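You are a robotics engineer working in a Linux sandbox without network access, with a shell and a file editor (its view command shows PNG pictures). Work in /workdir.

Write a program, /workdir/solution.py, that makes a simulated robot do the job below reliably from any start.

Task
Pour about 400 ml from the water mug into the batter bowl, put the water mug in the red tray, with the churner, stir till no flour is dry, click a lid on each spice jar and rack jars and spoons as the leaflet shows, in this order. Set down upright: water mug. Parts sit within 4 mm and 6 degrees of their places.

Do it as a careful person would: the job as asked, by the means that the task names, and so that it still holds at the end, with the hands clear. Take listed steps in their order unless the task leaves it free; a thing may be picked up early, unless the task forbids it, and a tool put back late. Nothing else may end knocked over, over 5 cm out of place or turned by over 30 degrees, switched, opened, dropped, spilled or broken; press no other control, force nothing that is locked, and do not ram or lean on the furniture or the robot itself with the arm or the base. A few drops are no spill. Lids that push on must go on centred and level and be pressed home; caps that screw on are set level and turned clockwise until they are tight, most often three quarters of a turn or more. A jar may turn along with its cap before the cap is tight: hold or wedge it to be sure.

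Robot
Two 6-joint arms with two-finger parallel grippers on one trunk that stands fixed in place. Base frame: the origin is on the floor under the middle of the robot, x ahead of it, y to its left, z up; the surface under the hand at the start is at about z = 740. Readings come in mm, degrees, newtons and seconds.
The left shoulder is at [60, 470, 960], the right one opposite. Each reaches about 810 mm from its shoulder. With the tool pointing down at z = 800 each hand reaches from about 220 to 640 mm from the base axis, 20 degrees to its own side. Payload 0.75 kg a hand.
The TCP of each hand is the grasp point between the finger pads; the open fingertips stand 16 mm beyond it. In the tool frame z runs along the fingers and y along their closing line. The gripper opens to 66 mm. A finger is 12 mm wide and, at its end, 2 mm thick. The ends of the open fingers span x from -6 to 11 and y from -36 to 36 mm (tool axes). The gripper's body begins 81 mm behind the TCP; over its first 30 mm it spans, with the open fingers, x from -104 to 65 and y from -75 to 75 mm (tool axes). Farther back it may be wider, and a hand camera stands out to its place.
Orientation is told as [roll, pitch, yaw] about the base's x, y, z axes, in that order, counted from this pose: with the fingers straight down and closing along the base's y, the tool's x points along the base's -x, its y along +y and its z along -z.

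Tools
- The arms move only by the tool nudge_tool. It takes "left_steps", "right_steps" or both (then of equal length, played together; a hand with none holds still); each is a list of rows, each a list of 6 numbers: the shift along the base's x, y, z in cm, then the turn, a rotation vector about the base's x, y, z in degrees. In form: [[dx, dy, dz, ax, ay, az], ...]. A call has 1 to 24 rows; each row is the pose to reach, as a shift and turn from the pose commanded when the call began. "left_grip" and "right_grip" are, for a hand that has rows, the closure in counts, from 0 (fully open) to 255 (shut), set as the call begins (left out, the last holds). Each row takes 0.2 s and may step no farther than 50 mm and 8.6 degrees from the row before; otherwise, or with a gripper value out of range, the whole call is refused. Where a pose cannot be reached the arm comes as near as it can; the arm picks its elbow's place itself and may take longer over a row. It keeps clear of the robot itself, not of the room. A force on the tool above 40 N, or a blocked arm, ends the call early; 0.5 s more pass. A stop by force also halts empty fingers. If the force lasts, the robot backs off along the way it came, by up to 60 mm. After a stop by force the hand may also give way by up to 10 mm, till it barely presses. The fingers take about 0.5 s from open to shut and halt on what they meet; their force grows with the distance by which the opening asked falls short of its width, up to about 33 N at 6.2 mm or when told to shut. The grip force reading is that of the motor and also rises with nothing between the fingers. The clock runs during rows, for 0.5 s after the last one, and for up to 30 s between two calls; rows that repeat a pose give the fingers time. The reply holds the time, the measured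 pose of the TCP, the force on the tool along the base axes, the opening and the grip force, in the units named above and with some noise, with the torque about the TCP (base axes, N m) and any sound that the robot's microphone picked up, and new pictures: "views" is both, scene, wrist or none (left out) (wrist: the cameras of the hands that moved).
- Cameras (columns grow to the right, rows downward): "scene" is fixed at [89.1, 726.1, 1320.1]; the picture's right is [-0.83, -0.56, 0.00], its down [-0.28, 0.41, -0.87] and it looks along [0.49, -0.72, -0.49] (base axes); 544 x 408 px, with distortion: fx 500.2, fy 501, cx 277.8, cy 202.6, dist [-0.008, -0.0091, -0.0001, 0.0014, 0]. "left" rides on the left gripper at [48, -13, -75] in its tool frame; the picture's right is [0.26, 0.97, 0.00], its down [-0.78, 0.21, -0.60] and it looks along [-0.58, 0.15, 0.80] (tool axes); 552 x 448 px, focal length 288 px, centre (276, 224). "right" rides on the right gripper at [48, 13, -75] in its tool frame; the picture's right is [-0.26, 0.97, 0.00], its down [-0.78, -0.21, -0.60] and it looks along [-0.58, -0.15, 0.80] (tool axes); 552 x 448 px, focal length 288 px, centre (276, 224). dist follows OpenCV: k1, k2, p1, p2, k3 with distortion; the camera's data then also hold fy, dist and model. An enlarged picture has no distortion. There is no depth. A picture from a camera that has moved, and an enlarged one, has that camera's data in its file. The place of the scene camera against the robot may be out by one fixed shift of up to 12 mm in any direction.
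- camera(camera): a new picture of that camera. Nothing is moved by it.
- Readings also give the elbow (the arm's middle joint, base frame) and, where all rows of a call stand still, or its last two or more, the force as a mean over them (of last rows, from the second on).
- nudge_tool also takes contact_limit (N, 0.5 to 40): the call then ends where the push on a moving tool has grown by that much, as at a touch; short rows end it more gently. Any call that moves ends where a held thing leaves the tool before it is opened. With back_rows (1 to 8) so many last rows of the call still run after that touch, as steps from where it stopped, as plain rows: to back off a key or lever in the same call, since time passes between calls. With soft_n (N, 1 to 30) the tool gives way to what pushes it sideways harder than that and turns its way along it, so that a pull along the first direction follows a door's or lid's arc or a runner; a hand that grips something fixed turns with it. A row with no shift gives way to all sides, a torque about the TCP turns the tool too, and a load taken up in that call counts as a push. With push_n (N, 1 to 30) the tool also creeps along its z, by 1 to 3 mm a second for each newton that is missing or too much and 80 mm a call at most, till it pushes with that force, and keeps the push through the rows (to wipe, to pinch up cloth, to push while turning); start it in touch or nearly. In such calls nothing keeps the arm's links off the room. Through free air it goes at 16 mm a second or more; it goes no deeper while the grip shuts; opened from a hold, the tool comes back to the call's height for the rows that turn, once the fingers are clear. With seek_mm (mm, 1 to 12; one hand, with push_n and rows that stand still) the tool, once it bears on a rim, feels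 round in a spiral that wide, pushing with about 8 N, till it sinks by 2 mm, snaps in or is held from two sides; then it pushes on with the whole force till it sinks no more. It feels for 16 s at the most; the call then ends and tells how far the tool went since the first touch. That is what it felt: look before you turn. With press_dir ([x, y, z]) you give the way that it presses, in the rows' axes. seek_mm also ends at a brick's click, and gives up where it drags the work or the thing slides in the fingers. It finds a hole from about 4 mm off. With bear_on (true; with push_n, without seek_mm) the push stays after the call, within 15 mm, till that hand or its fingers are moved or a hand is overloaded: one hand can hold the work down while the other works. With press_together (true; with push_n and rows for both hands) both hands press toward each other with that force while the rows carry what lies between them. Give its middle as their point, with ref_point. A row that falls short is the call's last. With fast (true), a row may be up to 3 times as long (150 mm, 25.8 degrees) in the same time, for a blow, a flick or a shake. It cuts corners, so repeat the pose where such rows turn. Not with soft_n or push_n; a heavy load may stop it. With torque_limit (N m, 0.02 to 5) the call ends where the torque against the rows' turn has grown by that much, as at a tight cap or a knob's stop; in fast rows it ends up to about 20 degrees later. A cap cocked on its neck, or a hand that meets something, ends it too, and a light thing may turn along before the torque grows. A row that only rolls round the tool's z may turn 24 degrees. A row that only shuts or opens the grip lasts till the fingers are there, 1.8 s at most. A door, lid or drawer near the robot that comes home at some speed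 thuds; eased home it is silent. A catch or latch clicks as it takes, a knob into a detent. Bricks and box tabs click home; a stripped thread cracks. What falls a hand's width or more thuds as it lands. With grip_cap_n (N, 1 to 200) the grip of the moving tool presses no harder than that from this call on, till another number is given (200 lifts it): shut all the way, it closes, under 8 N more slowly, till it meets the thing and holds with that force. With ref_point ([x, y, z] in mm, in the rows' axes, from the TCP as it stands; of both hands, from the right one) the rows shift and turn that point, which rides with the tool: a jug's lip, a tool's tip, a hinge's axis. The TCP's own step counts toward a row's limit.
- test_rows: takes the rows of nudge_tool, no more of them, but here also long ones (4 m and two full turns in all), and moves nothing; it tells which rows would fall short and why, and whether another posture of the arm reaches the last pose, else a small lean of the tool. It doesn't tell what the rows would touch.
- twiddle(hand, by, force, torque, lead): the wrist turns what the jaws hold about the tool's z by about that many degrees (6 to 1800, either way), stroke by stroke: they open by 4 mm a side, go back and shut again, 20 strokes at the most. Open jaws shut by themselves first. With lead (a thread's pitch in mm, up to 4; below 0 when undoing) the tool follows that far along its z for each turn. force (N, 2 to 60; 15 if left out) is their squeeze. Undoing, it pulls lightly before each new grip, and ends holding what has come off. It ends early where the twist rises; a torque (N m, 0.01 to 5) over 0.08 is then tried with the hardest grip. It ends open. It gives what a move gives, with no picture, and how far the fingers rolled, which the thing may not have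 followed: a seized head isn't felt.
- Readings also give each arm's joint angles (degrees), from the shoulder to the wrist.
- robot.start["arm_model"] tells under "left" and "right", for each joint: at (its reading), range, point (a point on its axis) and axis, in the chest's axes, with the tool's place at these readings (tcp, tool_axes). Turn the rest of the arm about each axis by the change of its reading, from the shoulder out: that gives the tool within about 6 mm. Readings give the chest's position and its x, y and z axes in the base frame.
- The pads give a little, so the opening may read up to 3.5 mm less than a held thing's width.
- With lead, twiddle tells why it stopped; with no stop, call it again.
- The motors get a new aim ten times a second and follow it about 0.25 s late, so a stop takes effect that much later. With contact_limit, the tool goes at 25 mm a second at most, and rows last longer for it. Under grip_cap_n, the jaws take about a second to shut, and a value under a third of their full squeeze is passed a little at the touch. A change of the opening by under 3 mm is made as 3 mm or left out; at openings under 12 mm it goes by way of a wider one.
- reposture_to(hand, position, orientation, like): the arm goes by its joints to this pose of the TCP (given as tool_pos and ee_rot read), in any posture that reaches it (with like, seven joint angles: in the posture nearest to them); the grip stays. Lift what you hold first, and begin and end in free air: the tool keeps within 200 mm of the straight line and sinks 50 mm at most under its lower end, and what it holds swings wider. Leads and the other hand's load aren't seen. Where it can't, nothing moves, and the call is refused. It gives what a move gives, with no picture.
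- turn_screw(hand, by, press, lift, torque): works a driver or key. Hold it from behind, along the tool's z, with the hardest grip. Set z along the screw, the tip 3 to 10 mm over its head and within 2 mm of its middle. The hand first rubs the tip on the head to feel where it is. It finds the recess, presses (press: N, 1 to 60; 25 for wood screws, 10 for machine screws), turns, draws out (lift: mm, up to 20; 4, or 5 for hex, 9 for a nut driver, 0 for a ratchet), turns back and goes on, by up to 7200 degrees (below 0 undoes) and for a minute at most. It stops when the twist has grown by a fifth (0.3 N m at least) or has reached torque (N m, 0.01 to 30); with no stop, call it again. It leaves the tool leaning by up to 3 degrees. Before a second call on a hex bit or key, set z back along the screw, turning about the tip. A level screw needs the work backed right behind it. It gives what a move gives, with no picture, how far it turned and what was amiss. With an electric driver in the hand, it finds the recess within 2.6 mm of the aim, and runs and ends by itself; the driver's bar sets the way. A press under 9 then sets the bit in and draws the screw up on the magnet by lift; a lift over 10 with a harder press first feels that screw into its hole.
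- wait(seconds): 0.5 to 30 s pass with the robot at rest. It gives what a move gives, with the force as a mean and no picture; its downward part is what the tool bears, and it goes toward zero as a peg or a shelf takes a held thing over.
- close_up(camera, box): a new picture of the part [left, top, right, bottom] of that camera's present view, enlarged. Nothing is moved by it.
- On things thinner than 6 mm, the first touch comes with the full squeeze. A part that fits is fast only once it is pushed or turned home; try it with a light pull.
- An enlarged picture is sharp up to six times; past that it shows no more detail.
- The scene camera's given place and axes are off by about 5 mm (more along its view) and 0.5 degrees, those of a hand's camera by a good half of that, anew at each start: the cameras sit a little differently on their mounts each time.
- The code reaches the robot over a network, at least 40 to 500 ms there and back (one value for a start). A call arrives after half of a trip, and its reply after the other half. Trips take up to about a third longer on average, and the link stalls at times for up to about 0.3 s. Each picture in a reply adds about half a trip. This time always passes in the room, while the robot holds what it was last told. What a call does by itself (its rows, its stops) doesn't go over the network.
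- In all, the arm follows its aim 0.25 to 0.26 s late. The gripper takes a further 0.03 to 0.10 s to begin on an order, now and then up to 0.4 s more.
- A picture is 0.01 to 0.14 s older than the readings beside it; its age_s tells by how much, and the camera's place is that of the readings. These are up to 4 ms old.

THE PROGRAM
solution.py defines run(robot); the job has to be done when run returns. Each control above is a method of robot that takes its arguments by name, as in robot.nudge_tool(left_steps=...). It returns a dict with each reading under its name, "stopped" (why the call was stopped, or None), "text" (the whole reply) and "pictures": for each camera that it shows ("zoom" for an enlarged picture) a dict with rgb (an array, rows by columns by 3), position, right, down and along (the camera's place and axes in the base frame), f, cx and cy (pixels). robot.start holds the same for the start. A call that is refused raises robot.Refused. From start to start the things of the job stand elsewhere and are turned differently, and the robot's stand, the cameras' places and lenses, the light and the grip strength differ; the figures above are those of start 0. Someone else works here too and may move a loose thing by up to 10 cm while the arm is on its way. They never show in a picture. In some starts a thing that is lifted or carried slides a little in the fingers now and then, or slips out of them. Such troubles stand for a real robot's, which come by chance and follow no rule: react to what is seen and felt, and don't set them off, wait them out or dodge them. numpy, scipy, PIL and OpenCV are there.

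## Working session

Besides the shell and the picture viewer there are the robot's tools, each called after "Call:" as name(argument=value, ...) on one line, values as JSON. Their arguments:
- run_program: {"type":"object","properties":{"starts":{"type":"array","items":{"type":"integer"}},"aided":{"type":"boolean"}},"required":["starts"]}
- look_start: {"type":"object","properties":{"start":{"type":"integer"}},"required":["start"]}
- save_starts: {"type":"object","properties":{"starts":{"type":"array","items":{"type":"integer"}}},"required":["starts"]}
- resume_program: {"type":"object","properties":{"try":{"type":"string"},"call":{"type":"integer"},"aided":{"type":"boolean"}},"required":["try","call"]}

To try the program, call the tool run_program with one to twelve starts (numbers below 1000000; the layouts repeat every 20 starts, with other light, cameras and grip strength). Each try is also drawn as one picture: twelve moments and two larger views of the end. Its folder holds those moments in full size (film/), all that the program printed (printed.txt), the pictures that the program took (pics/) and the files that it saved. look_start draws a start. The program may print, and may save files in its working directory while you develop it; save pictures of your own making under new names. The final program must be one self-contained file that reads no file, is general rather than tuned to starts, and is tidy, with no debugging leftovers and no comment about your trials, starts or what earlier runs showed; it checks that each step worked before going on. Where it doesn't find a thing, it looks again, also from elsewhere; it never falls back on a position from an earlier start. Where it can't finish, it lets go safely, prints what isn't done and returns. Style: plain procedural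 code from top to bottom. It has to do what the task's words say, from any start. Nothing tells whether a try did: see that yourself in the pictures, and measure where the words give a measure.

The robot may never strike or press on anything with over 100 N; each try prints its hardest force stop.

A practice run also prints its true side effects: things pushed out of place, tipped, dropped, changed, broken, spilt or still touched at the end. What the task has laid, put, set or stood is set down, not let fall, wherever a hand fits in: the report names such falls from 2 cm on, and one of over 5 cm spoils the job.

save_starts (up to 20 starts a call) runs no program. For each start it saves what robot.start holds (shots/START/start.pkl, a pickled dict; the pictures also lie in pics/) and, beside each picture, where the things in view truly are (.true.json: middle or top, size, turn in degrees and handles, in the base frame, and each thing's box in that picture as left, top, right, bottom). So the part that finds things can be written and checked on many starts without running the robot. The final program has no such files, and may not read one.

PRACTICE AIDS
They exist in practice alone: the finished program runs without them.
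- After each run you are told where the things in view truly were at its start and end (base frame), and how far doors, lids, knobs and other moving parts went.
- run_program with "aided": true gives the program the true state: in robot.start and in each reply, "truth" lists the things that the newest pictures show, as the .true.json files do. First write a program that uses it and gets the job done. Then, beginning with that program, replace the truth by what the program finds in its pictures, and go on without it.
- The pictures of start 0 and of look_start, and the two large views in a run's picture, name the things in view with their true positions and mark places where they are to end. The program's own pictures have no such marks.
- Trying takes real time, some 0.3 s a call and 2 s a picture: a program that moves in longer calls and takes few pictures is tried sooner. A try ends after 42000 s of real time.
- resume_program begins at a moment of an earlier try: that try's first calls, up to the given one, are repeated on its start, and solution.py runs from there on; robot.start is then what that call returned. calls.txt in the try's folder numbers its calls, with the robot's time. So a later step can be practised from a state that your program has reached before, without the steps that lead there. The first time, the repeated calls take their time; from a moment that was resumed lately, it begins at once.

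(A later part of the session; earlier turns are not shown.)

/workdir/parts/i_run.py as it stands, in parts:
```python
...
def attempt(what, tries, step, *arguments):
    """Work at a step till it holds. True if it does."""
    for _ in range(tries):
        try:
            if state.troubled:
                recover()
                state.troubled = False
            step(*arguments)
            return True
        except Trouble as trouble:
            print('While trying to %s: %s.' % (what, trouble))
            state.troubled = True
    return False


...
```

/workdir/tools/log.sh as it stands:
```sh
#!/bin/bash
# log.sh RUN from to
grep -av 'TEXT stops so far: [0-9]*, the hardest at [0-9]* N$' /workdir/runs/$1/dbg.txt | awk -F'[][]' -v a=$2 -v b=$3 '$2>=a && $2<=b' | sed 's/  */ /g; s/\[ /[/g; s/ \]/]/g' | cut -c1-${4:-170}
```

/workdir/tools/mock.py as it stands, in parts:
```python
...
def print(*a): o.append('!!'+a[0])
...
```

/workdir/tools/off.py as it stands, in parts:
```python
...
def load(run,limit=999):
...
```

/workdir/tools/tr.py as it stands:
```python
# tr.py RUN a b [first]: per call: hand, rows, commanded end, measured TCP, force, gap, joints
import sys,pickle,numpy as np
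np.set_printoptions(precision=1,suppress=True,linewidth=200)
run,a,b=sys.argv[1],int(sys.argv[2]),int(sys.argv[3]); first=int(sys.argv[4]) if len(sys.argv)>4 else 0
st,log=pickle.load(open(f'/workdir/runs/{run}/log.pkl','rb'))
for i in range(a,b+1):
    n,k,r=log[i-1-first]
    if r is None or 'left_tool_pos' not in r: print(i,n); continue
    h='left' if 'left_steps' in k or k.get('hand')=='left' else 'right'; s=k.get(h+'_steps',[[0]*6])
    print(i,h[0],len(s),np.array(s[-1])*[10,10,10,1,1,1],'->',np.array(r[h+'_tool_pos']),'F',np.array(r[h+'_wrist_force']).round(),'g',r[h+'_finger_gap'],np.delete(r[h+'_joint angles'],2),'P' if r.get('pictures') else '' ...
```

Call:
run_program(starts=[102,103,105,112,115,117,119,120,124,127,128,133], aided=true)

```text
start 102: the program ran to its end; ended at 695 s after 375 calls; force stops 0; side effects: none; picture: runs/029_start102/film.png
truly, at the start (base frame, mm): water mug middle [475.0, 293.0, 805.0], turned -175.0 degrees; batter bowl middle [630.0, 55.0, 780.0], turned -90.0 degrees; mug tray top [641.0, 250.0, 745.0], turned -66.0 degrees; churner middle [455.0, 106.0, 756.0], turned -2.0 degrees; teak spice rack middle [703.0, -225.0, 754.0], turned -88.0 degrees; turmeric jar middle [391.0, -20.0, 769.0], turned -102.0 degrees; chilli jar middle [367.0, 143.0, 769.0], turned -148.0 degrees; mustard jar middle [311.0, -187.0, 769.0], turned 9.0 degrees; salt jar middle [564.0, -271.0, 769.0], turned 11.0 degrees; cumin jar middle [738.0, -559.0, 769.0], turned 167.0 degrees; coriander jar middle [519.0, 190.0, 769.0], turned -74.0 degrees; tasting spoon middle [385.0, -357.0, 758.0], turned -171.0 degrees; tasting spoon middle [599.0, -542.0, 758.0], turned -91.0 degrees; steel jar lid middle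 [544.0, -81.0, 747.0], turned 103.0 degrees; steel jar lid middle [567.0, -168.0, 747.0], turned 97.0 degrees; steel jar lid middle [551.0, -387.0, 747.0], turned -78.0 degrees
truly, at the end (base frame, mm): water mug middle [475.0, 293.0, 805.0], turned -175.0 degrees; batter bowl middle [630.0, 55.0, 780.0], turned -90.0 degrees; churner middle [456.0, 107.0, 756.0], turned -1.0 degrees; teak spice rack middle [671.0, -231.0, 754.0], turned -79.0 degrees; turmeric jar middle [688.0, -107.0, 783.0], turned 171.0 degrees; chilli jar middle [700.0, -170.0, 783.0], turned -172.0 degrees; mustard jar middle [712.0, -233.0, 783.0], turned 3.0 degrees; salt jar middle [622.0, -120.0, 783.0], turned 23.0 degrees; cumin jar middle [634.0, -183.0, 783.0], turned -135.0 degrees; coriander jar middle [646.0, -245.0, 783.0], turned 174.0 degrees; tasting spoon middle [685.0, -304.0, 772.0], turned -168.0 degrees; tasting spoon middle [698.0, -356.0, 772.0], turned -168.0 degrees; steel jar lid middle [688.0, -107.0, 808.0], turned 21.0 degrees; steel jar lid middle [700.0, -170.0, 808.0], turned 115.0 degrees; steel jar lid middle [622.0, -120.0, 808.0], turned -53.0 degrees; steel jar lid middle [712.0, -233.0, 808.0], turned -125.0 degrees
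All done.

start 103: the program ran to its end; ended at 650 s after 314 calls; force stops 0; side effects: none; picture: runs/029_start103/film.png
truly, at the start (base frame, mm): water mug middle [497.0, 390.0, 805.0], turned 115.0 degrees; batter bowl middle [637.0, 202.0, 780.0], turned -176.0 degrees; mug tray top [751.0, 379.0, 745.0], turned -88.0 degrees; churner middle [405.0, 246.0, 756.0], turned -1.0 degrees; teak spice rack middle [632.0, -90.0, 754.0], turned -88.0 degrees; turmeric jar middle [507.0, -93.0, 769.0], turned -70.0 degrees; chilli jar middle [489.0, 117.0, 769.0], turned 177.0 degrees; mustard jar middle [451.0, -18.0, 769.0], turned -175.0 degrees; salt jar middle [339.0, 31.0, 769.0], turned 99.0 degrees; cumin jar middle [511.0, -167.0, 769.0], turned 18.0 degrees; coriander jar middle [330.0, 193.0, 769.0], turned -17.0 degrees; tasting spoon middle [695.0, -350.0, 758.0], turned -98.0 degrees; tasting spoon middle [604.0, -344.0, 758.0], turned -109.0 degrees; steel jar lid middle [424.0, 55.0, 747.0], turned -92.0 degrees; steel jar lid middle [305.0, -225.0, 747.0], turned 17.0 degrees; steel jar lid middle [235.0, 54.0, 747.0], turned -147.0 degrees
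truly, at the end (base frame, mm): water mug middle [497.0, 390.0, 805.0], turned 115.0 degrees; batter bowl middle [637.0, 202.0, 780.0], turned -176.0 degrees; mug tray top [751.0, 379.0, 745.0], turned -88.0 degrees; churner middle [405.0, 246.0, 756.0], turned 0.0 degrees; teak spice rack middle [604.0, -108.0, 754.0], turned -80.0 degrees; turmeric jar middle [623.0, 16.0, 783.0], turned -89.0 degrees; mustard jar middle [645.0, -110.0, 783.0], turned -113.0 degrees; tasting spoon middle [617.0, -181.0, 772.0], turned -170.0 degrees; steel jar lid middle [623.0, 16.0, 808.0], turned -7.0 degrees; steel jar lid middle [556.0, 5.0, 808.0], turned -102.0 degrees; steel jar lid middle [567.0, -59.0, 808.0], turned -121.0 degrees; steel jar lid middle [645.0, -110.0, 808.0], turned -56.0 degrees
All done.

start 105: the program ran to its end; ended at 699 s after 338 calls; force stops 0; side effects: none; picture: runs/029_start105/film.png
truly, at the start (base frame, mm): water mug middle [495.0, 242.0, 805.0], turned 120.0 degrees; batter bowl middle [606.0, 53.0, 780.0], turned -94.0 degrees; mug tray top [710.0, 269.0, 745.0], turned -73.0 degrees; churner middle [365.0, 122.0, 756.0], turned 10.0 degrees; teak spice rack middle [643.0, -245.0, 754.0], turned -95.0 degrees; turmeric jar middle [600.0, -589.0, 769.0], turned -16.0 degrees; chilli jar middle [284.0, -298.0, 769.0], turned -68.0 degrees; mustard jar middle [603.0, -459.0, 769.0], turned -147.0 degrees; salt jar middle [512.0, -202.0, 769.0], turned 125.0 degrees; cumin jar middle [418.0, -146.0, 769.0], turned 14.0 degrees; coriander jar middle [500.0, -359.0, 769.0], turned 64.0 degrees; tasting spoon middle [691.0, -562.0, 758.0], turned -100.0 degrees; tasting spoon middle [501.0, -629.0,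 758.0], turned -134.0 degrees; steel jar lid middle [299.0, -66.0, 747.0], turned -103.0 degrees; steel jar lid middle [382.0, -309.0, 747.0], turned -5.0 degrees; steel jar lid middle [436.0, -219.0, 747.0], turned -102.0 degrees
truly, at the end (base frame, mm): water mug middle [495.0, 242.0, 805.0], turned 120.0 degrees; batter bowl middle [606.0, 53.0, 780.0], turned -94.0 degrees; churner middle [364.0, 121.0, 756.0], turned 11.0 degrees; teak spice rack middle [643.0, -245.0, 754.0], turned -95.0 degrees; turmeric jar middle [456.0, -544.0, 769.0], turned -15.0 degrees; chilli jar middle [687.0, -193.0, 783.0], turned -82.0 degrees; mustard jar middle [683.0, -257.0, 783.0], turned -117.0 degrees; salt jar middle [626.0, -123.0, 783.0], turned 126.0 degrees; cumin jar middle [621.0, -187.0, 783.0], turned 5.0 degrees; coriander jar middle [615.0, -251.0, 783.0], turned 86.0 degrees; tasting spoon middle [631.0, -372.0, 772.0], turned 175.0 degrees; tasting spoon middle [636.0, -316.0, 772.0], turned 178.0 degrees; steel jar lid middle [687.0, -193.0, 808.0], turned -143.0 degrees; steel jar lid middle [626.0, -123.0, 808.0], turned 0.0 degrees; steel jar lid middle [621.0, -187.0, 808.0], turned -131.0 degrees; steel jar lid middle [683.0, -257.0, 808.0], turned -111.0 degrees
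Not done: close the turmeric jar; rack the turmeric jar.

start 112: the program ran to its end; ended at 625 s after 347 calls; force stops 0; side effects: none; picture: runs/029_start112/film.png
truly, at the start (base frame, mm): water mug middle [479.0, 354.0, 805.0], turned -89.0 degrees; batter bowl middle [576.0, 152.0, 780.0], turned -98.0 degrees; mug tray top [619.0, 378.0, 745.0], turned -93.0 degrees; churner middle [405.0, 196.0, 756.0], turned -1.0 degrees; teak spice rack middle [649.0, -130.0, 754.0], turned -91.0 degrees; turmeric jar middle [374.0, -440.0, 769.0], turned 155.0 degrees; chilli jar middle [308.0, -55.0, 769.0], turned -71.0 degrees; mustard jar middle [481.0, -250.0, 769.0], turned -165.0 degrees; salt jar middle [307.0, 114.0, 769.0], turned -127.0 degrees; cumin jar middle [405.0, 35.0, 769.0], turned -95.0 degrees; coriander jar middle [498.0, -84.0, 769.0], turned -107.0 degrees; tasting spoon middle [684.0, -397.0, 758.0], turned 54.0 degrees; tasting spoon middle [576.0, -367.0, 758.0], turned 100.0 degrees; steel jar lid middle [327.0, 227.0, 747.0], turned -178.0 degrees; steel jar lid middle [408.0, -136.0, 747.0], turned -70.0 degrees; steel jar lid middle [401.0, -222.0, 747.0], turned 156.0 degrees
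truly, at the end (base frame, mm): water mug middle [479.0, 354.0, 805.0], turned -89.0 degrees; batter bowl middle [576.0, 152.0, 780.0], turned -98.0 degrees; mug tray top [619.0, 378.0, 745.0], turned -93.0 degrees; churner middle [404.0, 197.0, 756.0], turned 0.0 degrees; teak spice rack middle [621.0, -145.0, 754.0], turned -83.0 degrees; turmeric jar middle [648.0, -22.0, 783.0], turned -159.0 degrees; chilli jar middle [654.0, -85.0, 783.0], turned -80.0 degrees; mustard jar middle [662.0, -149.0, 783.0], turned -149.0 degrees; salt jar middle [580.0, -30.0, 783.0], turned -137.0 degrees; cumin jar middle [587.0, -93.0, 783.0], turned -109.0 degrees; coriander jar middle [594.0, -157.0, 783.0], turned -109.0 degrees; tasting spoon middle [636.0, -270.0, 772.0], turned -174.0 degrees; tasting spoon middle [630.0, -220.0, 772.0], turned -171.0 degrees; steel jar lid middle [648.0, -22.0, 808.0], turned 148.0 degrees; steel jar lid middle [587.0, -93.0, 808.0], turned -71.0 degrees; steel jar lid middle [594.0, -157.0, 808.0], turned 143.0 degrees
All done.

start 115: the program ran to its end; ended at 630 s after 347 calls; force stops 0; side effects: none; picture: runs/029_start115/film.png
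truly, at the start (base frame, mm): water mug middle [519.0, 510.0, 805.0], turned -176.0 degrees; batter bowl middle [615.0, 210.0, 780.0], turned -97.0 degrees; mug tray top [678.0, 404.0, 745.0], turned -92.0 degrees; churner middle [440.0, 274.0, 756.0], turned -3.0 degrees; teak spice rack middle [608.0, -70.0, 754.0], turned -92.0 degrees; turmeric jar middle [275.0, -353.0, 769.0], turned 85.0 degrees; chilli jar middle [320.0, -42.0, 769.0], turned -151.0 degrees; mustard jar middle [513.0, -449.0, 769.0], turned 148.0 degrees; salt jar middle [649.0, -333.0, 769.0], turned -161.0 degrees; cumin jar middle [420.0, -111.0, 769.0], turned 8.0 degrees; coriander jar middle [376.0, 44.0, 769.0], turned 92.0 degrees; tasting spoon middle [748.0, -425.0, 758.0], turned -154.0 degrees; tasting spoon middle [569.0, -342.0, 758.0], turned -77.0 degrees; steel jar lid middle [331.0, 397.0, 747.0], turned 14.0 degrees; steel jar lid middle [417.0, -196.0, 747.0], turned -88.0 degrees; steel jar lid middle [346.0, 130.0, 747.0], turned -156.0 degrees
truly, at the end (base frame, mm): water mug middle [519.0, 510.0, 805.0], turned -176.0 degrees; batter bowl middle [615.0, 210.0, 780.0], turned -97.0 degrees; mug tray top [678.0, 404.0, 745.0], turned -92.0 degrees; churner middle [441.0, 273.0, 756.0], turned -2.0 degrees; teak spice rack middle [576.0, -97.0, 754.0], turned -85.0 degrees; turmeric jar middle [606.0, 26.0, 783.0], turned 100.0 degrees; chilli jar middle [611.0, -38.0, 783.0], turned -172.0 degrees; mustard jar middle [617.0, -102.0, 783.0], turned 178.0 degrees; salt jar middle [538.0, 19.0, 783.0], turned -121.0 degrees; cumin jar middle [543.0, -45.0, 783.0], turned 7.0 degrees; coriander jar middle [549.0, -108.0, 783.0], turned 77.0 degrees; tasting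 spoon middle [587.0, -223.0, 772.0], turned -176.0 degrees; tasting spoon middle [583.0, -169.0, 772.0], turned -174.0 degrees; steel jar lid middle [549.0, -108.0, 808.0], turned -57.0 degrees; steel jar lid middle [543.0, -45.0, 808.0], turned -83.0 degrees; steel jar lid middle [611.0, -38.0, 808.0], turned -140.0 degrees
All done.

start 117: the program ran to its end; ended at 713 s after 356 calls; force stops 0; side effects: none; picture: runs/029_start117/film.png
truly, at the start (base frame, mm): water mug middle [442.0, 376.0, 805.0], turned -138.0 degrees; batter bowl middle [582.0, 102.0, 780.0], turned -92.0 degrees; mug tray top [675.0, 295.0, 745.0], turned -75.0 degrees; churner middle [441.0, 143.0, 756.0], turned -1.0 degrees; teak spice rack middle [615.0, -174.0, 754.0], turned -92.0 degrees; turmeric jar middle [450.0, -532.0, 769.0], turned 0.0 degrees; chilli jar middle [346.0, 101.0, 769.0], turned -161.0 degrees; mustard jar middle [426.0, -453.0, 769.0], turned 153.0 degrees; salt jar middle [408.0, -115.0, 769.0], turned 93.0 degrees; cumin jar middle [745.0, -354.0, 769.0], turned 118.0 degrees; coriander jar middle [490.0, -49.0, 769.0], turned 71.0 degrees; tasting spoon middle [720.0, -441.0, 758.0], turned -4.0 degrees; tasting spoon middle [334.0, -156.0, 758.0], turned 86.0 degrees; steel jar lid middle [525.0, 257.0, 747.0], turned -87.0 degrees; steel jar lid middle [242.0, -176.0, 747.0], turned -78.0 degrees; steel jar lid middle [469.0, -227.0, 747.0], turned -65.0 degrees
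truly, at the end (base frame, mm): water mug middle [442.0, 376.0, 805.0], turned -138.0 degrees; batter bowl middle [582.0, 102.0, 780.0], turned -92.0 degrees; churner middle [441.0, 145.0, 756.0], turned 1.0 degrees; teak spice rack middle [615.0, -174.0, 754.0], turned -92.0 degrees; turmeric jar middle [660.0, -57.0, 783.0], turned 25.0 degrees; chilli jar middle [657.0, -121.0, 783.0], turned 134.0 degrees; mustard jar middle [654.0, -185.0, 783.0], turned -170.0 degrees; salt jar middle [591.0, -54.0, 783.0], turned 82.0 degrees; cumin jar middle [588.0, -119.0, 783.0], turned 76.0 degrees; coriander jar middle [587.0, -182.0, 783.0], turned 74.0 degrees; tasting spoon middle [611.0, -302.0, 772.0], turned 179.0 degrees; tasting spoon middle [613.0, -249.0, 772.0], turned 177.0 degrees; steel jar lid middle [657.0, -121.0, 808.0], turned -154.0 degrees; steel jar lid middle [587.0, -182.0, 808.0], turned -57.0 degrees; steel jar lid middle [591.0, -54.0, 808.0], turned -64.0 degrees; steel jar lid middle [654.0, -185.0, 808.0], turned 6.0 degrees
All done.

start 119: the program ran to its end; ended at 521 s after 281 calls; force stops 0; side effects: none; picture: runs/029_start119/film.png
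truly, at the start (base frame, mm): water mug middle [545.0, 292.0, 805.0], turned 120.0 degrees; batter bowl middle [585.0, 101.0, 780.0], turned -4.0 degrees; mug tray top [742.0, 318.0, 745.0], turned -61.0 degrees; churner middle [427.0, 183.0, 756.0], turned -2.0 degrees; teak spice rack middle [694.0, -182.0, 754.0], turned -84.0 degrees; turmeric jar middle [335.0, -322.0, 769.0], turned 71.0 degrees; chilli jar middle [327.0, -139.0, 769.0], turned -7.0 degrees; mustard jar middle [351.0, -502.0, 769.0], turned 96.0 degrees; salt jar middle [568.0, -203.0, 769.0], turned -87.0 degrees; cumin jar middle [550.0, -324.0, 769.0], turned -163.0 degrees; coriander jar middle [356.0, 180.0, 769.0], turned 80.0 degrees; tasting spoon middle [511.0, -536.0, 758.0], turned -85.0 degrees; tasting spoon middle [621.0, -473.0, 758.0], turned -85.0 degrees; steel jar lid middle [313.0, -15.0, 747.0], turned 164.0 degrees; steel jar lid middle [473.0, -100.0, 747.0], turned -75.0 degrees; steel jar lid middle [397.0, -146.0, 747.0], turned -94.0 degrees
truly, at the end (base frame, mm): water mug middle [545.0, 292.0, 805.0], turned 120.0 degrees; batter bowl middle [585.0, 101.0, 780.0], turned -4.0 degrees; mug tray top [742.0, 318.0, 745.0], turned -61.0 degrees; churner middle [427.0, 183.0, 756.0], turned -2.0 degrees; teak spice rack middle [664.0, -196.0, 754.0], turned -76.0 degrees; turmeric jar middle [674.0, -70.0, 783.0], turned 68.0 degrees; chilli jar middle [690.0, -133.0, 783.0], turned -20.0 degrees; mustard jar middle [704.0, -195.0, 783.0], turned 142.0 degrees; salt jar middle [608.0, -86.0, 783.0], turned -79.0 degrees; cumin jar middle [624.0, -149.0, 783.0], turned -127.0 degrees; coriander jar middle [639.0, -211.0, 783.0], turned 63.0 degrees; tasting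 spoon middle [698.0, -319.0, 772.0], turned -166.0 degrees; steel jar lid middle [704.0, -195.0, 808.0], turned 142.0 degrees; steel jar lid middle [639.0, -211.0, 808.0], turned -74.0 degrees; steel jar lid middle [690.0, -133.0, 808.0], turned -86.0 degrees; steel jar lid middle [674.0, -70.0, 808.0], turned 48.0 degrees
All done.

start 120: the program ran to its end; ended at 717 s after 335 calls; force stops 0; side effects: none; picture: runs/029_start120/film.png
truly, at the start (base frame, mm): water mug middle [539.0, 286.0, 805.0], turned 109.0 degrees; batter bowl middle [640.0, 100.0, 780.0], turned -92.0 degrees; mug tray top [734.0, 280.0, 745.0], turned -86.0 degrees; churner middle [455.0, 146.0, 756.0], turned -1.0 degrees; teak spice rack middle [688.0, -177.0, 754.0], turned -92.0 degrees; turmeric jar middle [459.0, -82.0, 769.0], turned -33.0 degrees; chilli jar middle [315.0, -185.0, 769.0], turned -129.0 degrees; mustard jar middle [545.0, -298.0, 769.0], turned -46.0 degrees; salt jar middle [547.0, -162.0, 769.0], turned -137.0 degrees; cumin jar middle [460.0, -318.0, 769.0], turned 82.0 degrees; coriander jar middle [373.0, -276.0, 769.0], turned 89.0 degrees; tasting spoon middle [772.0, -436.0, 758.0], turned -78.0 degrees; tasting spoon middle [684.0, -482.0, 758.0], turned -104.0 degrees; steel jar lid middle [376.0, 252.0, 747.0], turned 15.0 degrees; steel jar lid middle [561.0, -58.0, 747.0], turned -102.0 degrees; steel jar lid middle [347.0, 90.0, 747.0], turned 167.0 degrees
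truly, at the end (base frame, mm): water mug middle [539.0, 286.0, 805.0], turned 109.0 degrees; batter bowl middle [640.0, 100.0, 780.0], turned -92.0 degrees; mug tray top [734.0, 280.0, 745.0], turned -86.0 degrees; churner middle [454.0, 146.0, 756.0], turned -1.0 degrees; teak spice rack middle [656.0, -192.0, 754.0], turned -84.0 degrees; turmeric jar middle [683.0, -69.0, 783.0], turned -43.0 degrees; chilli jar middle [689.0, -133.0, 783.0], turned -142.0 degrees; mustard jar middle [697.0, -196.0, 783.0], turned 38.0 degrees; salt jar middle [615.0, -77.0, 783.0], turned -126.0 degrees; cumin jar middle [622.0, -139.0, 783.0], turned 108.0 degrees; coriander jar middle [629.0, -204.0, 783.0], turned 106.0 degrees; tasting spoon middle [666.0, -265.0, 772.0], turned -172.0 degrees; tasting spoon middle [671.0, -319.0, 772.0], turned -173.0 degrees; steel jar lid middle [615.0, -77.0, 808.0], turned -13.0 degrees; steel jar lid middle [683.0, -69.0, 808.0], turned -73.0 degrees; steel jar lid middle [689.0, -133.0, 808.0], turned 139.0 degrees
All done.

start 124: the program ran to its end; ended at 527 s after 270 calls; force stops 0; side effects: none; picture: runs/029_start124/film.png
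truly, at the start (base frame, mm): water mug middle [464.0, 339.0, 805.0], turned -172.0 degrees; batter bowl middle [553.0, 109.0, 780.0], turned -87.0 degrees; mug tray top [667.0, 327.0, 745.0], turned -80.0 degrees; churner middle [405.0, 146.0, 756.0], turned -1.0 degrees; teak spice rack middle [637.0, -170.0, 754.0], turned -94.0 degrees; turmeric jar middle [486.0, -286.0, 769.0], turned -118.0 degrees; chilli jar middle [405.0, -283.0, 769.0], turned -146.0 degrees; mustard jar middle [435.0, -365.0, 769.0], turned -110.0 degrees; salt jar middle [499.0, -155.0, 769.0], turned -151.0 degrees; cumin jar middle [364.0, -516.0, 769.0], turned -37.0 degrees; coriander jar middle [418.0, -106.0, 769.0], turned 131.0 degrees; tasting spoon middle [651.0, -429.0, 758.0], turned -92.0 degrees; tasting spoon middle [573.0, -435.0, 758.0], turned -84.0 degrees; steel jar lid middle [413.0, -9.0, 747.0], turned -88.0 degrees; steel jar lid middle [240.0, -202.0, 747.0], turned -165.0 degrees; steel jar lid middle [302.0, 68.0, 747.0], turned 28.0 degrees
truly, at the end (base frame, mm): water mug middle [464.0, 339.0, 805.0], turned -172.0 degrees; batter bowl middle [553.0, 109.0, 780.0], turned -87.0 degrees; mug tray top [667.0, 327.0, 745.0], turned -80.0 degrees; churner middle [405.0, 146.0, 756.0], turned 0.0 degrees; teak spice rack middle [624.0, -176.0, 754.0], turned -95.0 degrees; coriander jar middle [595.0, -182.0, 783.0], turned 120.0 degrees; tasting spoon middle [612.0, -304.0, 772.0], turned 175.0 degrees; tasting spoon middle [617.0, -251.0, 772.0], turned 175.0 degrees; steel jar lid middle [595.0, -182.0, 808.0], turned -105.0 degrees; steel jar lid middle [606.0, -55.0, 808.0], turned 64.0 degrees
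All done.

start 127: the program ran to its end; ended at 599 s after 264 calls; force stops 0; side effects: none; picture: runs/029_start127/film.png
truly, at the start (base frame, mm): water mug middle [501.0, 367.0, 805.0], turned -84.0 degrees; batter bowl middle [604.0, 107.0, 780.0], turned -98.0 degrees; mug tray top [691.0, 313.0, 745.0], turned -87.0 degrees; churner middle [383.0, 139.0, 756.0], turned 4.0 degrees; teak spice rack middle [620.0, -179.0, 754.0], turned -90.0 degrees; turmeric jar middle [484.0, -315.0, 769.0], turned 178.0 degrees; chilli jar middle [445.0, -83.0, 769.0], turned -78.0 degrees; mustard jar middle [518.0, -385.0, 769.0], turned 163.0 degrees; salt jar middle [612.0, -394.0, 769.0], turned -70.0 degrees; cumin jar middle [279.0, -38.0, 769.0], turned 77.0 degrees; coriander jar middle [312.0, 42.0, 769.0], turned -66.0 degrees; tasting spoon middle [651.0, -507.0, 758.0], turned -16.0 degrees; tasting spoon middle [481.0, -516.0, 758.0], turned -145.0 degrees; steel jar lid middle [306.0, -124.0, 747.0], turned -106.0 degrees; steel jar lid middle [481.0, -177.0, 747.0], turned -127.0 degrees; steel jar lid middle [302.0, -212.0, 747.0], turned 1.0 degrees
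truly, at the end (base frame, mm): water mug middle [501.0, 367.0, 805.0], turned -84.0 degrees; batter bowl middle [604.0, 107.0, 780.0], turned -98.0 degrees; churner middle [385.0, 140.0, 756.0], turned 5.0 degrees; teak spice rack middle [620.0, -179.0, 754.0], turned -90.0 degrees; turmeric jar middle [661.0, -60.0, 783.0], turned -167.0 degrees; chilli jar middle [661.0, -124.0, 783.0], turned -77.0 degrees; mustard jar middle [661.0, -188.0, 783.0], turned -171.0 degrees; salt jar middle [592.0, -60.0, 783.0], turned -40.0 degrees; cumin jar middle [593.0, -124.0, 783.0], turned 56.0 degrees; coriander jar middle [592.0, -188.0, 783.0], turned -88.0 degrees; tasting spoon middle [619.0, -305.0, 772.0], turned -180.0 degrees; tasting spoon middle [622.0, -254.0, 772.0], turned -177.0 degrees; steel jar lid middle [592.0, -188.0, 808.0], turned -125.0 degrees; steel jar lid middle [661.0, -124.0, 808.0], turned -117.0 degrees; steel jar lid middle [593.0, -124.0, 808.0], turned -5.0 degrees; steel jar lid middle [661.0, -60.0, 808.0], turned 149.0 degrees
All done.

start 128: the program ran to its end; ended at 699 s after 381 calls; force stops 0; side effects: none; picture: runs/029_start128/film.png
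truly, at the start (base frame, mm): water mug middle [506.0, 306.0, 805.0], turned -77.0 degrees; batter bowl middle [578.0, 101.0, 780.0], turned -93.0 degrees; mug tray top [721.0, 303.0, 745.0], turned -82.0 degrees; churner middle [401.0, 161.0, 756.0], turned 2.0 degrees; teak spice rack middle [642.0, -174.0, 754.0], turned -91.0 degrees; turmeric jar middle [454.0, -194.0, 769.0], turned -19.0 degrees; chilli jar middle [340.0, 178.0, 769.0], turned -170.0 degrees; mustard jar middle [764.0, -499.0, 769.0], turned 57.0 degrees; salt jar middle [314.0, 67.0, 769.0], turned -67.0 degrees; cumin jar middle [334.0, -221.0, 769.0], turned 47.0 degrees; coriander jar middle [420.0, -115.0, 769.0], turned -136.0 degrees; tasting spoon middle [593.0, -433.0, 758.0], turned 147.0 degrees; tasting spoon middle [489.0, -489.0, 758.0], turned 95.0 degrees; steel jar lid middle [512.0, -111.0, 747.0], turned -56.0 degrees; steel jar lid middle [332.0, -63.0, 747.0], turned -64.0 degrees; steel jar lid middle [249.0, -77.0, 747.0], turned 59.0 degrees
truly, at the end (base frame, mm): water mug middle [506.0, 306.0, 805.0], turned -77.0 degrees; batter bowl middle [578.0, 101.0, 780.0], turned -93.0 degrees; churner middle [402.0, 160.0, 756.0], turned 3.0 degrees; teak spice rack middle [634.0, -179.0, 754.0], turned -91.0 degrees; turmeric jar middle [676.0, -60.0, 783.0], turned -26.0 degrees; chilli jar middle [675.0, -124.0, 783.0], turned -139.0 degrees; mustard jar middle [674.0, -188.0, 783.0], turned 110.0 degrees; salt jar middle [314.0, 67.0, 769.0], turned -67.0 degrees; cumin jar middle [607.0, -123.0, 783.0], turned 39.0 degrees; coriander jar middle [606.0, -187.0, 783.0], turned -143.0 degrees; tasting spoon middle [634.0, -306.0, 772.0], turned 176.0 degrees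; tasting spoon middle [633.0, -255.0, 772.0], turned 179.0 degrees; steel jar lid middle [606.0, -187.0, 808.0], turned -57.0 degrees; steel jar lid middle [675.0, -124.0, 808.0], turned -86.0 degrees; steel jar lid middle [249.0, -77.0, 747.0], turned 59.0 degrees; steel jar lid middle [607.0, -123.0, 808.0], turned -7.0 degrees
Not done: close the salt jar; rack the salt jar.

start 133: the program ran to its end; ended at 538 s after 280 calls; force stops 0; side effects: none; picture: runs/029_start133/film.png
truly, at the start (base frame, mm): water mug middle [478.0, 358.0, 805.0], turned 141.0 degrees; batter bowl middle [581.0, 117.0, 780.0], turned -89.0 degrees; mug tray top [686.0, 310.0, 745.0], turned -106.0 degrees; churner middle [417.0, 118.0, 756.0], turned -8.0 degrees; teak spice rack middle [651.0, -163.0, 754.0], turned -88.0 degrees; turmeric jar middle [305.0, -355.0, 769.0], turned 46.0 degrees; chilli jar middle [513.0, -71.0, 769.0], turned -4.0 degrees; mustard jar middle [328.0, -476.0, 769.0], turned 103.0 degrees; salt jar middle [441.0, -53.0, 769.0], turned 117.0 degrees; cumin jar middle [476.0, -401.0, 769.0], turned 173.0 degrees; coriander jar middle [351.0, -267.0, 769.0], turned -18.0 degrees; tasting spoon middle [707.0, -430.0, 758.0], turned -90.0 degrees; tasting spoon middle [436.0, -493.0, 758.0], turned 33.0 degrees; steel jar lid middle [292.0, 16.0, 747.0], turned 28.0 degrees; steel jar lid middle [480.0, -168.0, 747.0], turned 55.0 degrees; steel jar lid middle [357.0, -71.0, 747.0], turned -47.0 degrees
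truly, at the end (base frame, mm): water mug middle [478.0, 358.0, 805.0], turned 141.0 degrees; batter bowl middle [581.0, 117.0, 780.0], turned -89.0 degrees; churner middle [417.0, 118.0, 756.0], turned -8.0 degrees; teak spice rack middle [629.0, -175.0, 754.0], turned -88.0 degrees; turmeric jar middle [666.0, -56.0, 783.0], turned 34.0 degrees; chilli jar middle [667.0, -119.0, 783.0], turned 17.0 degrees; mustard jar middle [669.0, -183.0, 783.0], turned 73.0 degrees; salt jar middle [598.0, -57.0, 783.0], turned 106.0 degrees; cumin jar middle [599.0, -121.0, 783.0], turned -155.0 degrees; coriander jar middle [602.0, -185.0, 783.0], turned -18.0 degrees; tasting spoon middle [632.0, -303.0, 772.0], turned -179.0 degrees; tasting spoon middle [632.0, -249.0, 772.0], turned -179.0 degrees; steel jar lid middle [666.0, -56.0, 808.0], turned -24.0 degrees; steel jar lid middle [667.0, -119.0, 808.0], turned 65.0 degrees; steel jar lid middle [598.0, -57.0, 808.0], turned -63.0 degrees; steel jar lid middle [602.0, -185.0, 808.0], turned -111.0 degrees
All done.
```

```bash
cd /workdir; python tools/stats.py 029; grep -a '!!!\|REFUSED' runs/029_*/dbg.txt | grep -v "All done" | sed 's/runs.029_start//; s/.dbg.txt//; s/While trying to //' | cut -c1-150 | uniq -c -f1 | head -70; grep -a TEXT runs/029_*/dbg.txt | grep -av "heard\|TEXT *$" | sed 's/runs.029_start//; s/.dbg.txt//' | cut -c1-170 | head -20
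```

```text
102 | +S ---+S +S +S +bS +S | --+ + + + + + | t0 286  stir 59 back 16 close 116 rack 134 spoon 79 away 3 = 409 tr 2 [375] !!! All done.
103 | +S +S +S +S +bS +S | --+ + + + + + | t0 287  stir 57 back 14 close 101 rack 130 spoon 55 away 3 = 362 tr 0 [314] !!! All done.
105 | +bS +S +S +bS +S +bbbbbbbbbbb |  --+ ---+ + + -+ | t0 180  stir 60 back 15 close 178 rack 143 spoon 117 away 3 = 518 tr 12 the turmeric jar; rack the turmeric jar.
112 | ----+S +S +S +bS +S +S | ---+ + + + --+ + | t0 208  stir 57 back 15 close 133 rack 155 spoon 51 away 3 = 416 tr 1 [347] !!! All done.
115 | +S +bS +S +S +bS +bS | + + + + + + | t0 203  stir 53 back 14 close 111 rack 110 spoon 133 away 3 = 426 tr 4 [347] !!! All done.
117 | +bS +bS +bS +S +S +S | + -+ + --+ + -+ | t0 268  stir 58 back 15 close 118 rack 149 spoon 99 away 3 = 444 tr 4 [356] !!! All done.
119 | +S +S +bS +S +bS +S | + + + + ---+ + | t0 168  stir 50 back 14 close 96 rack 140 spoon 48 away 3 = 352 tr 0 [281] !!! All done.
120 | +bS +S +bS +S +bS +S | + + --+ + + + | t0 300  stir 64 back 16 close 118 rack 139 spoon 75 away 3 = 416 tr 1 [335] !!! All done.
124 | +S +S +S +S +S +S | + + + + + + | t0 175  stir 55 back 13 close 86 rack 116 spoon 77 away 2 = 352 tr 1 [270] !!! All done.
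127 | +bS +bS +S +S +S +S | + + + + + -+ | t0 172  stir 64 back 17 close 132 rack 133 spoon 74 away 3 = 426 tr 0 [264] !!! All done.
128 |  +S +bS +S +S +S | --+ -+ +  + -+ | t0 232  stir 50 back 14 close 212 rack 115 spoon 69 away 2 = 466 tr 14 : close the salt jar; rack the salt jar.
133 | +S +S +S +S +S +S | ---+ + ---+ + -+ + | t0 173  stir 57 back 16 close 84 rack 153 spoon 49 away 3 = 364 tr 0 [280] !!! All done.
      1 102:[103] REFUSED reposture_to it found no way there; nothing moved
      1 102:[111] !!! bring the chilli jar near: the right hand does not get to its place.
      1 102:[122] REFUSED reposture_to it found no way there; nothing moved
      1 102:[337] !!! rack spoon 1: spoon 1 is off the middle of its slot.
      5 105:[155] !!! close the turmeric jar: the lid of the turmeric jar has not snapped on.
      5 105:[178] !!! rack the turmeric jar: the turmeric jar is not closed.
      2 105:[283] !!! rack spoon 2: spoon 2 is off the middle of its slot.
      1 105:[338] !!! Not done: close the turmeric jar; rack the turmeric jar.
      1 112:[151] !!! close the coriander jar: the lid 3 is not where it was.
      1 115:[72] !!! bring the salt jar near: the salt is not where it was.
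      1 115:[262] !!! rack spoon 1: spoon 1 is off the middle of its slot.
      2 115:[310] !!! rack spoon 2: spoon 2 is off the middle of its slot.
      1 117:[46] REFUSED reposture_to it found no way there; nothing moved
      1 117:[54] !!! bring spoon 1 within reach: the right hand does not get to its place.
      1 117:[94] !!! bring the chilli jar near: the chilli is not where it was.
      2 117:[311] !!! rack spoon 2: spoon 2 is off the middle of its slot.
      1 120:[42] !!! bring lid 5 near: the lid 5 is not where it was.
      1 124:[47] !!! bring the turmeric jar near: the turmeric is not where it was.
      1 128:[40] !!! bring the salt jar near: the salt is not where it was.
      1 128:[53] REFUSED reposture_to it found no way there; nothing moved
      1 128:[61] !!! bring the mustard jar near: the right hand does not get to its place.
      1 128:[74] REFUSED reposture_to it found no way there; nothing moved
      1 128:[82] !!! bring the mustard jar near: the right hand does not get to its place.
      1 128:[94] REFUSED reposture_to it found no way there; nothing moved
      1 128:[140] !!! close the salt jar: the lid 5 is not where it was.
      4 128:[149] !!! close the salt jar: the salt is not where it was.
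      5 128:[306] !!! rack the salt jar: the salt jar is not closed.
      1 128:[348] !!! rack spoon 1: spoon 1 is off the middle of its slot.
      1 128:[381] !!! Not done: close the salt jar; rack the salt jar.
102:[104] TEXT right hand out of reach, approached as far as the arm can: row 2 (row 2: the arm can't take that pose from this posture; short by 17.0 mm and 2.0 degrees)
102:[107] TEXT right hand out of reach, approached as far as the arm can: row 1 (row 1: the arm can't take that pose from this posture; short by 4.0 mm and 1.0 degrees)
112:[170] TEXT right hand out of reach, approached as far as the arm can: row 1 (row 1: the arm would meet the robot's body; short by 3.0 mm and 0.0 degrees)
112:[171] TEXT right hand out of reach, approached as far as the arm can: row 1 (row 1: the arm would meet the robot's body; short by 3.0 mm and 0.0 degrees)
117:[47] TEXT right hand out of reach, approached as far as the arm can: row 3 (row 3: the arm can't take that pose from this posture; short by 45.0 mm and 1.0 degrees)
128:[54] TEXT right hand out of reach, approached as far as the arm can: row 2 (row 2: the arm can't take that pose from this posture; short by 44.0 mm and 2.0 degrees)
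128:[62] TEXT right hand out of reach, approached as far as the arm can: row 1 (row 1: the arm can't take that pose from this posture; short by 31.0 mm and 2.0 degrees)
128:[75] TEXT right hand out of reach, approached as far as the arm can: row 2 (row 2: the arm can't take that pose from this posture; short by 46.0 mm and 2.0 degrees)
128:[234] TEXT right hand out of reach, approached as far as the arm can: row 3 (row 3: the arm would meet the robot's body; short by 3.0 mm and 0.0 degrees)
```

```bash
cd /workdir; cat > /tmp/rp.py <<'E'
import pickle,glob,sys,numpy as np
np.set_printoptions(precision=0,suppress=True,linewidth=200)
dts=[]
for f in sorted(glob.glob('/workdir/runs/%s_*/log.pkl'%sys.argv[1])):
    st,LOG=pickle.load(open(f,'rb')); last=st
    for i,(n,k,d) in enumerate(LOG):
        if n=='reposture_to' and i>2:
            h=k['hand']; q0=np.delete(last[h+'_joint angles'],2); q1=np.delete(k['like'],2)
            if d is None or abs(np.delete(d[h+'_joint angles'],2)-q1).max()>2.5: print(f.split('/')[-2][9:],i+1,h[0],q0,'->',q1,np.array(last[h+'_tool_pos']),np.array(k['position']), d and np.delete(d[h+'_joint angles'],2))
            if d: dts.append((d['t']-last['t'],abs(q1-q0).max(),np.linalg.norm(np.array(k['position'])-last[h+'_tool_pos'])))
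        if d and 'left_tool_pos' in d: last=d
dts=np.array(dts); np.set_printoptions(precision=2); print(len(dts),dts.mean(0)); print(dts[np.argsort(dts[:,1])][::6].T)
E
python /tmp/rp.py 029; python tools/tr.py 029_start102 101 107;  python tools/tr.py 029_start117 44 48
```

```text
102 103 r [ 60.   9. 118.  12.  12.  -6.] -> [ 60.  21. 125.  47. -11. -39.] [292. -52. 916.] [316. -82. 828.] None
102 122 r [ 60.  10. 119.  10.  11.  -4.] -> [ 60.  21. 125.  44. -11. -36.] [292. -54. 911.] [315. -83. 825.] None
105 188 r [ 51.  14. 135.   0. -11.  -2.] -> [ 51.   1. 132.  -7.   4.   6.] [ 324. -144.  834.] [ 325. -143.  911.] [ 51.   2. 133.  -4.   4.   2.]
112 233 r [ 60.  10. 123.   4.  12.   1.] -> [ 60.   8. 135.   9.  -6.  -4.] [282. -80. 880.] [ 273. -106.  871.] [ 60.   9. 134.   6.  -6.  -0.]
117 46 r [ 4. 47. 73. -8. 12.  7.] -> [-15.  29. 107. -50. -11.  38.] [ 729. -429.  842.] [ 611. -583.  866.] None
117 55 r [ -6.  34.  94. -21.  -2.  16.] -> [ -6.  29.  93.  13.   5. -18.] [ 670. -536.  871.] [ 672. -534.  930.] [ -6.  30.  93.   9.   5. -14.]
128 53 r [ -6.  47.  73.   7.  11. -11.] -> [-10.  27. 111. -41. -11.  35.] [ 729. -534.  842.] [ 603. -542.  863.] None
128 74 r [-6. 47. 73.  3. 11. -8.] -> [-10.  27. 111. -40. -11.  33.] [ 730. -540.  847.] [ 603. -542.  862.] None
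128 83 r [ -9.  34.  93. -25.  -1.  21.] -> [-9. 29. 92. -1.  5. -3.] [ 671. -566.  877.] [ 672. -568.  937.] [-9. 30. 92. -5.  5. -0.]
128 94 r [-4. 47. 71. -8. 11.  8.] -> [-10.  27. 111. -44. -11.  39.] [ 736. -523.  848.] [ 600. -539.  862.] None
128 285 r [ 51.  12. 136.  -2. -11.   4.] -> [ 51.   1. 133.  -0.   3.   3.] [ 324. -144.  847.] [ 326. -144.  915.] [ 51.   2. 134.  -3.   2.   5.]
90 [ 1.33 24.08 58.29]
[[  0.8    1.3    1.1    1.1    1.2    1.2    1.3    1.2    1.2    1.2    1.3    1.3    1.4    1.3    1.7 ]
 [  1.19  15.12  19.63  20.74  21.9   22.    22.1   22.2   22.3   22.6   23.45  25.67  28.16  31.68  43.54]
 [  2.74  77.35  26.36  29.52  31.18  24.    35.5   36.07  23.48  25.74 119.92  19.31   4.62 205.34  26.05]]
101 r 1 [ 0.  0.  0. -0.  0. -0.] -> [360.7 143.4 777.6] F [ 0. -0.  1.] g 40.5 [64.6 58.1 59.7 -6.8 21.1  4.7]  
102 r 16 [ -71.1 -203.1  107.6    2.     8.4   -7.1] -> [292.2 -52.1 916.1] F [ 1. -0.  2.] g 40.5 [ 59.9   9.2 118.   12.5  11.5  -6.5]  
103 reposture_to
104 r 6 [  22.5  -36.  -121.9   -4.4   -6.    -8. ] -> [299.7 -58.5 870.6] F [ 2. -0.  2.] g 40.5 [ 59.7  14.8 121.8  19.3   0.7 -12.5]  
105 r 2 [-2.1 -2.7 -4.4 -0.6  0.   0. ] -> [298.5 -61.  866.1] F [1. 0. 1.] g 40.5 [ 59.7  15.  122.2  17.9   0.5 -11.6]  
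106 r 2 [-1.7 -2.2 -3.9 -0.5 -0.   0. ] -> [297.2 -63.9 861.3] F [1. 0. 2.] g 40.5 [ 59.8  15.3 123.   18.1  -0.4 -11.8]  
107 r 2 [-1.5 -2.4 -4.  -0.5  0.1 -0. ] -> [297.2 -64.  861. ] F [1. 0. 2.] g 40.5 [ 59.8  15.4 123.   18.2  -0.5 -11.8]  
44 r 1 [ 0.  0.  0.  0. -0. -0.] -> [ 741.4 -363.8  783.5] F [-6. -1.  3.] g 40.5 [ 8.9 57.1 64.4 -0.3 10.   2. ]  
45 r 5 [-10.8 -62.6  76.5  -2.7  -2.6  -4.6] -> [ 729.  -428.7  842.2] F [ 9.  0. -4.] g 40.5 [ 4.  46.8 72.7 -7.8 12.1  7. ]  
46 reposture_to
47 r 9 [-178.9 -172.7  -65.     1.5    1.5   -3. ] -> [ 679.2 -531.8  848.4] F [ 8.  0. -5.] g 40.5 [ -5.7  38.   90.4 -13.2   0.5   6.7]  
48 r 2 [-3.2 -1.   9.5  0.1 -0.7 -0.1] -> [ 676.5 -531.   858.9] F [ 8. -0. -5.] g 40.5 [ -5.6  36.4  91.5 -13.2   0.3   7. ]  
```

```bash
cd /workdir; tools/log.sh 029_start105 138 162 170; tools/log.sh 029_start128 28 50 150 | grep -v sight;  tools/log.sh 029_start128 140 165 150
```

```text
[138] settle [-1.2 -0.6 -1.3] 0 [-1.2 -0.6 -1.3]
[139] gap 46.6 off [-1.6 -0. -1.8] [-1.6 0.3 3.3]
[140] sight mustard match 1.00 shown 1.00 [-2. 1.4 0.5] [-0. -0. -0.] d 230.2
[140] seen True mustard [604.1 -456.3] 4.2 jump 2.4 TRUE [603.0, -459.0, 769.0] yaw -147.0 tilt 0 z [740.0, 798.0]
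[140] sight lid 2 match 0.56 shown 0.60 [-0.3 0.8 0.4] [0. -0.8 -0.] d 105.6
[140] PUT lid 2 r tilt0 sw0 c0.0 r546
[142] settle [1.6 0.8 0.3] 1 [1.3 0.5 0.2]
[143] probe True [-1.1 0.5 -5.5 1.6 0.3] [-10.4 -0.6 0.9]
[144] TEXT heard: snap
[144] bear 25.0 snap 1 [-7. 0.6 -10.3] [-1.2 1. -0.1] 46.2
[144] ===== close the turmeric jar sim 365.1 cpu 47.8 wall 9.5
[144] GRIP lid 6 r tilt0 sw0 c0.0 r343
[145] sight lid 6 match 1.00 shown 1.00 [-0.3 -0.3 -0.2] [-0. -0. -0.] d 139.6
[145] seen True lid 6 [291.1 -216.2] 0.0 jump 0.3 TRUE [328.0, -144.0, 794.0] yaw -115.0 tilt 0 z [786.0, 801.0]
[146] settle [1.4 0.1 -0.4] 0 [1.4 0.1 -0.4]
[147] gap 46.6 off [2.5 0. -0.6] [-2.4 -3.5 4.2]
[148] sight turmeric match 0.89 shown 0.90 [0.7 0.1 -0.2] [0. 0. -0.] d 250.4
[148] seen True turmeric [458.5 -541.9] -9.7 jump 1.0 TRUE [457.0, -544.0, 769.0] yaw -14.0 tilt 0 z [740.0, 798.0]
[148] sight lid 6 match 0.83 shown 0.60 [-0.1 0.5 0.7] [0. -0.1 -0.] d 104.6
[148] PUT lid 6 r tilt0 sw0 c0.0 r403
[149] settle [-0.2 0.2 1.6] 0 [-0.2 0.2 1.6]
[150] probe True [-2.9 0. -4.4 1.8 -0.] [-1.1 0.1 0.9]
[151] bear 25.0 snap 0 [-3.1 -0.3 -4.5] [2.9 0. 0.9] 46.4
[152] TEXT heard: snap
[152] sight turmeric match 1.00 shown 1.00 [1.1 0.2 -0.3] [0. 0. 0.] d 229.9
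[152] seen True turmeric [456.6 -541.7] -7.3 jump 1.4 TRUE [455.0, -543.0, 769.0] yaw -15.0 tilt 0 z [740.0, 798.0]
[153] settle [-1.1 0.1 -0.] 0 [-1.1 0.1 -0.]
[154] bear 26.0 snap 0 [-2.8 0. -0.3] [-4.3 1.3 7.7] 0.0
[155] bear 33.0 snap 0 [-1.4 0.1 -0.2] [-4.1 -0.1 11.1] 0.0
[155] !!! While trying to close the turmeric jar: the lid of the turmeric jar has not snapped on.
[157] sight turmeric match 1.00 shown 0.90 [0.8 0. -0.4] [0. 0. -0.1] d 224.8
[157] seen True turmeric [457.3 -541.7] -5.5 jump 0.7 TRUE [456.0, -543.0, 769.0] yaw -15.0 tilt 0 z [740.0, 798.0]
[158] settle [1. -1. 1.6] 0 [1. -1. 1.6]
[159] bear 26.0 snap 0 [-1.5 -0.8 -0.4] [-5.1 1.8 8.9] 0.0
[160] bear 33.0 snap 0 [-1.2 -0.9 -0.5] [-2. 0.2 13.1] 0.0
[160] !!! While trying to close the turmeric jar: the lid of the turmeric jar has not snapped on.
[162] sight turmeric match 1.00 shown 1.00 [-0. -0.3 -0.3] [0. -0. -0.] d 221.5
[162] seen True turmeric [457.1 -541.8] -5.6 jump 0.2 TRUE [456.0, -543.0, 769.0] yaw -15.0 tilt 0 z [740.0, 798.0]
[28] seen True mug [494.5 325.9] -72.2 jump 0.4 TRUE [506.0, 306.0, 805.0] yaw -77.0 tilt 0 z [740.0, 869.0]
[29] level 104.0 0.253 450.1
[29] WATER 448.9
[29] water 448.9
[29] mug stance l tilt26 sw1 c0.0 r457 0
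[30] seen True tray [715.8 305.4] 8.2 jump 1.1 
[30] ===== bring lid 1 near sim 102.8 cpu 39.6 wall 4.9
[30] ===== bring lid 2 near sim 102.8 cpu 39.6 wall 4.9
[30] ===== bring lid 3 near sim 102.8 cpu 39.6 wall 4.9
[30] ===== bring lid 4 near sim 102.8 cpu 39.6 wall 4.9
[30] ===== bring lid 5 near sim 102.8 cpu 39.6 wall 4.9
[30] ===== bring lid 6 near sim 102.8 cpu 39.6 wall 4.9
[30] ===== draw the rack near sim 102.8 cpu 39.6 wall 4.9
[30] PUSH rack 12 [4.4 -21.4 19.] [22.1 -46.9 17.] TRUE [642.0, -174.0, 754.0] yaw -91.0 tilt 0 z [740.0, 768.0]
[32] seen True rack [637.2 -173.7] -91.1 jump 0.6 TRUE [642.0, -174.0, 754.0] yaw -91.0 tilt 0 z [740.0, 768.0]
[35] settle [0.9 -0.8 2.3] 1 [0.4 -0.6 0.8]
[39] FIND 3 []
[39] pushed rack [637.4 -174.3] -91.0 -> [628.7 -178.3] -91.2 TRUE [634.0, -179.0, 754.0] yaw -91.0 tilt 0 z [740.0, 768.0]
[39] ===== draw the rack near sim 123.5 cpu 40.3 wall 5.2
[39] ===== bring spoon 1 within reach sim 123.5 cpu 40.3 wall 5.2
[39] ===== bring spoon 2 within reach sim 123.5 cpu 40.7 wall 5.2
[39] ===== bring the coriander jar near sim 123.5 cpu 41.1 wall 5.3
[39] ===== bring the cumin jar near sim 123.5 cpu 41.1 wall 5.3
[39] ===== bring the salt jar near sim 123.5 cpu 41.1 wall 5.3
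[39] GRIP salt r tilt0 sw-30 c0.1 r223
[40] seen False salt [240.4 -338.5] 3.1 jump 0.0 TRUE [314.0, 67.0, 769.0] yaw -67.0 tilt 0 z [740.0, 798.0]
[40] !!! While trying to bring the salt jar near: the salt is not where it was.
[44] FIND 3 []
[44] ===== bring the mustard jar near sim 136.5 cpu 42.4 wall 5.4
[44] GRIP mustard r tilt49 sw8 c0.6 r700
[45] seen True mustard [764.7 -498.6] 0.6 jump 4.7 TRUE [764.0, -499.0, 769.0] yaw 57.0 tilt 0 z [740.0, 798.0]
[50] settle [-0.8 0.2 2.6] 3 [-0.6 1.1 -0.5]
[140] sight lid 5 None None None d 142.8
[140] seen False lid 5 [243.7 -75.7] -6.2 jump 0.0 TRUE [249.0, -77.0, 747.0] yaw 59.0 tilt 0 z [740.0, 755.0]
[140] !!! While trying to close the salt jar: the lid 5 is not where it was.
[144] FIND 3 []
[144] GRIP lid 3 r tilt0 sw0 c0.0 r487
[145] sight lid 3 match 0.93 shown 1.00 [-0.7 -0. -0.1] [-0. 0. -0.] d 144.8
[145] seen True lid 3 [326.3 -62.4] 0.6 jump 0.7 TRUE [332.0, -63.0, 747.0] yaw -64.0 tilt 0 z [740.0, 755.0]
[146] settle [0.1 0.7 -0.8] 0 [0.1 0.7 -0.8]
[147] gap 46.4 off [0.1 -0. -1.] [-0.4 -0.1 7.7]
[148] sight salt match 0.33 shown 0.80 [-8.5 17.8 0.1] [-0. -0. 0.] d 229.1
[148] seen False salt [248.1 -97.8] 0.2 jump 0.0 TRUE [314.0, 67.0, 769.0] yaw -67.0 tilt 0 z [740.0, 798.0]
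[149] sight salt match 0.23 shown 1.00 [-8.7 19. 0.1] [-0. -0. -0.] d 290.7
[149] seen False salt [248.1 -97.8] 0.2 jump 0.0 TRUE [314.0, 67.0, 769.0] yaw -67.0 tilt 0 z [740.0, 798.0]
[149] !!! While trying to close the salt jar: the salt is not where it was.
[154] FIND 3 []
[154] PUT lid 3 r tilt0 sw0 c0.0 r486
[157] settle [1.3 3. 0.1] 1 [-0.2 -0.3 -0.9]
[160] lower (7, 3, -0.5) [-0.2 -0.2 12.1 0. -0.2] -> [-1.6 -0.7 -0. 0.4 0.3] [-2.1 -4.4 6.6]
[160] GRIP lid 3 r tilt0 sw-15 c0.1 r485
[161] sight lid 3 match 0.93 shown 1.00 [0.2 0.3 -0.1] [-0. 0. -0.] d 144.5
[161] seen True lid 3 [325.9 -63.8] 56.7 jump 0.3 TRUE [332.0, -65.0, 747.0] yaw -64.0 tilt 0 z [740.0, 755.0]
[162] settle [-0.4 -0.1 -0.4] 0 [-0.4 -0.1 -0.4]
[163] gap 46.4 off [-0.7 -0. -0.7] [-0.8 -2.6 3.7]
[164] sight salt match 0.00 shown 1.00 [0. 0. 0.] [0. 0. 0.] d 228.4
[164] seen False salt [248.7 -68.] 9.2 jump 0.0 TRUE [314.0, 67.0, 769.0] yaw -67.0 tilt 0 z [740.0, 798.0]
[165] sight salt match 0.00 shown 1.00 [0. 0. 0.] [0. 0. 0.] d 290.6
[165] seen False salt [248.7 -68.] 9.2 jump 0.0 TRUE [314.0, 67.0, 769.0] yaw -67.0 tilt 0 z [740.0, 798.0]
[165] !!! While trying to close the salt jar: the salt is not where it was.
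```

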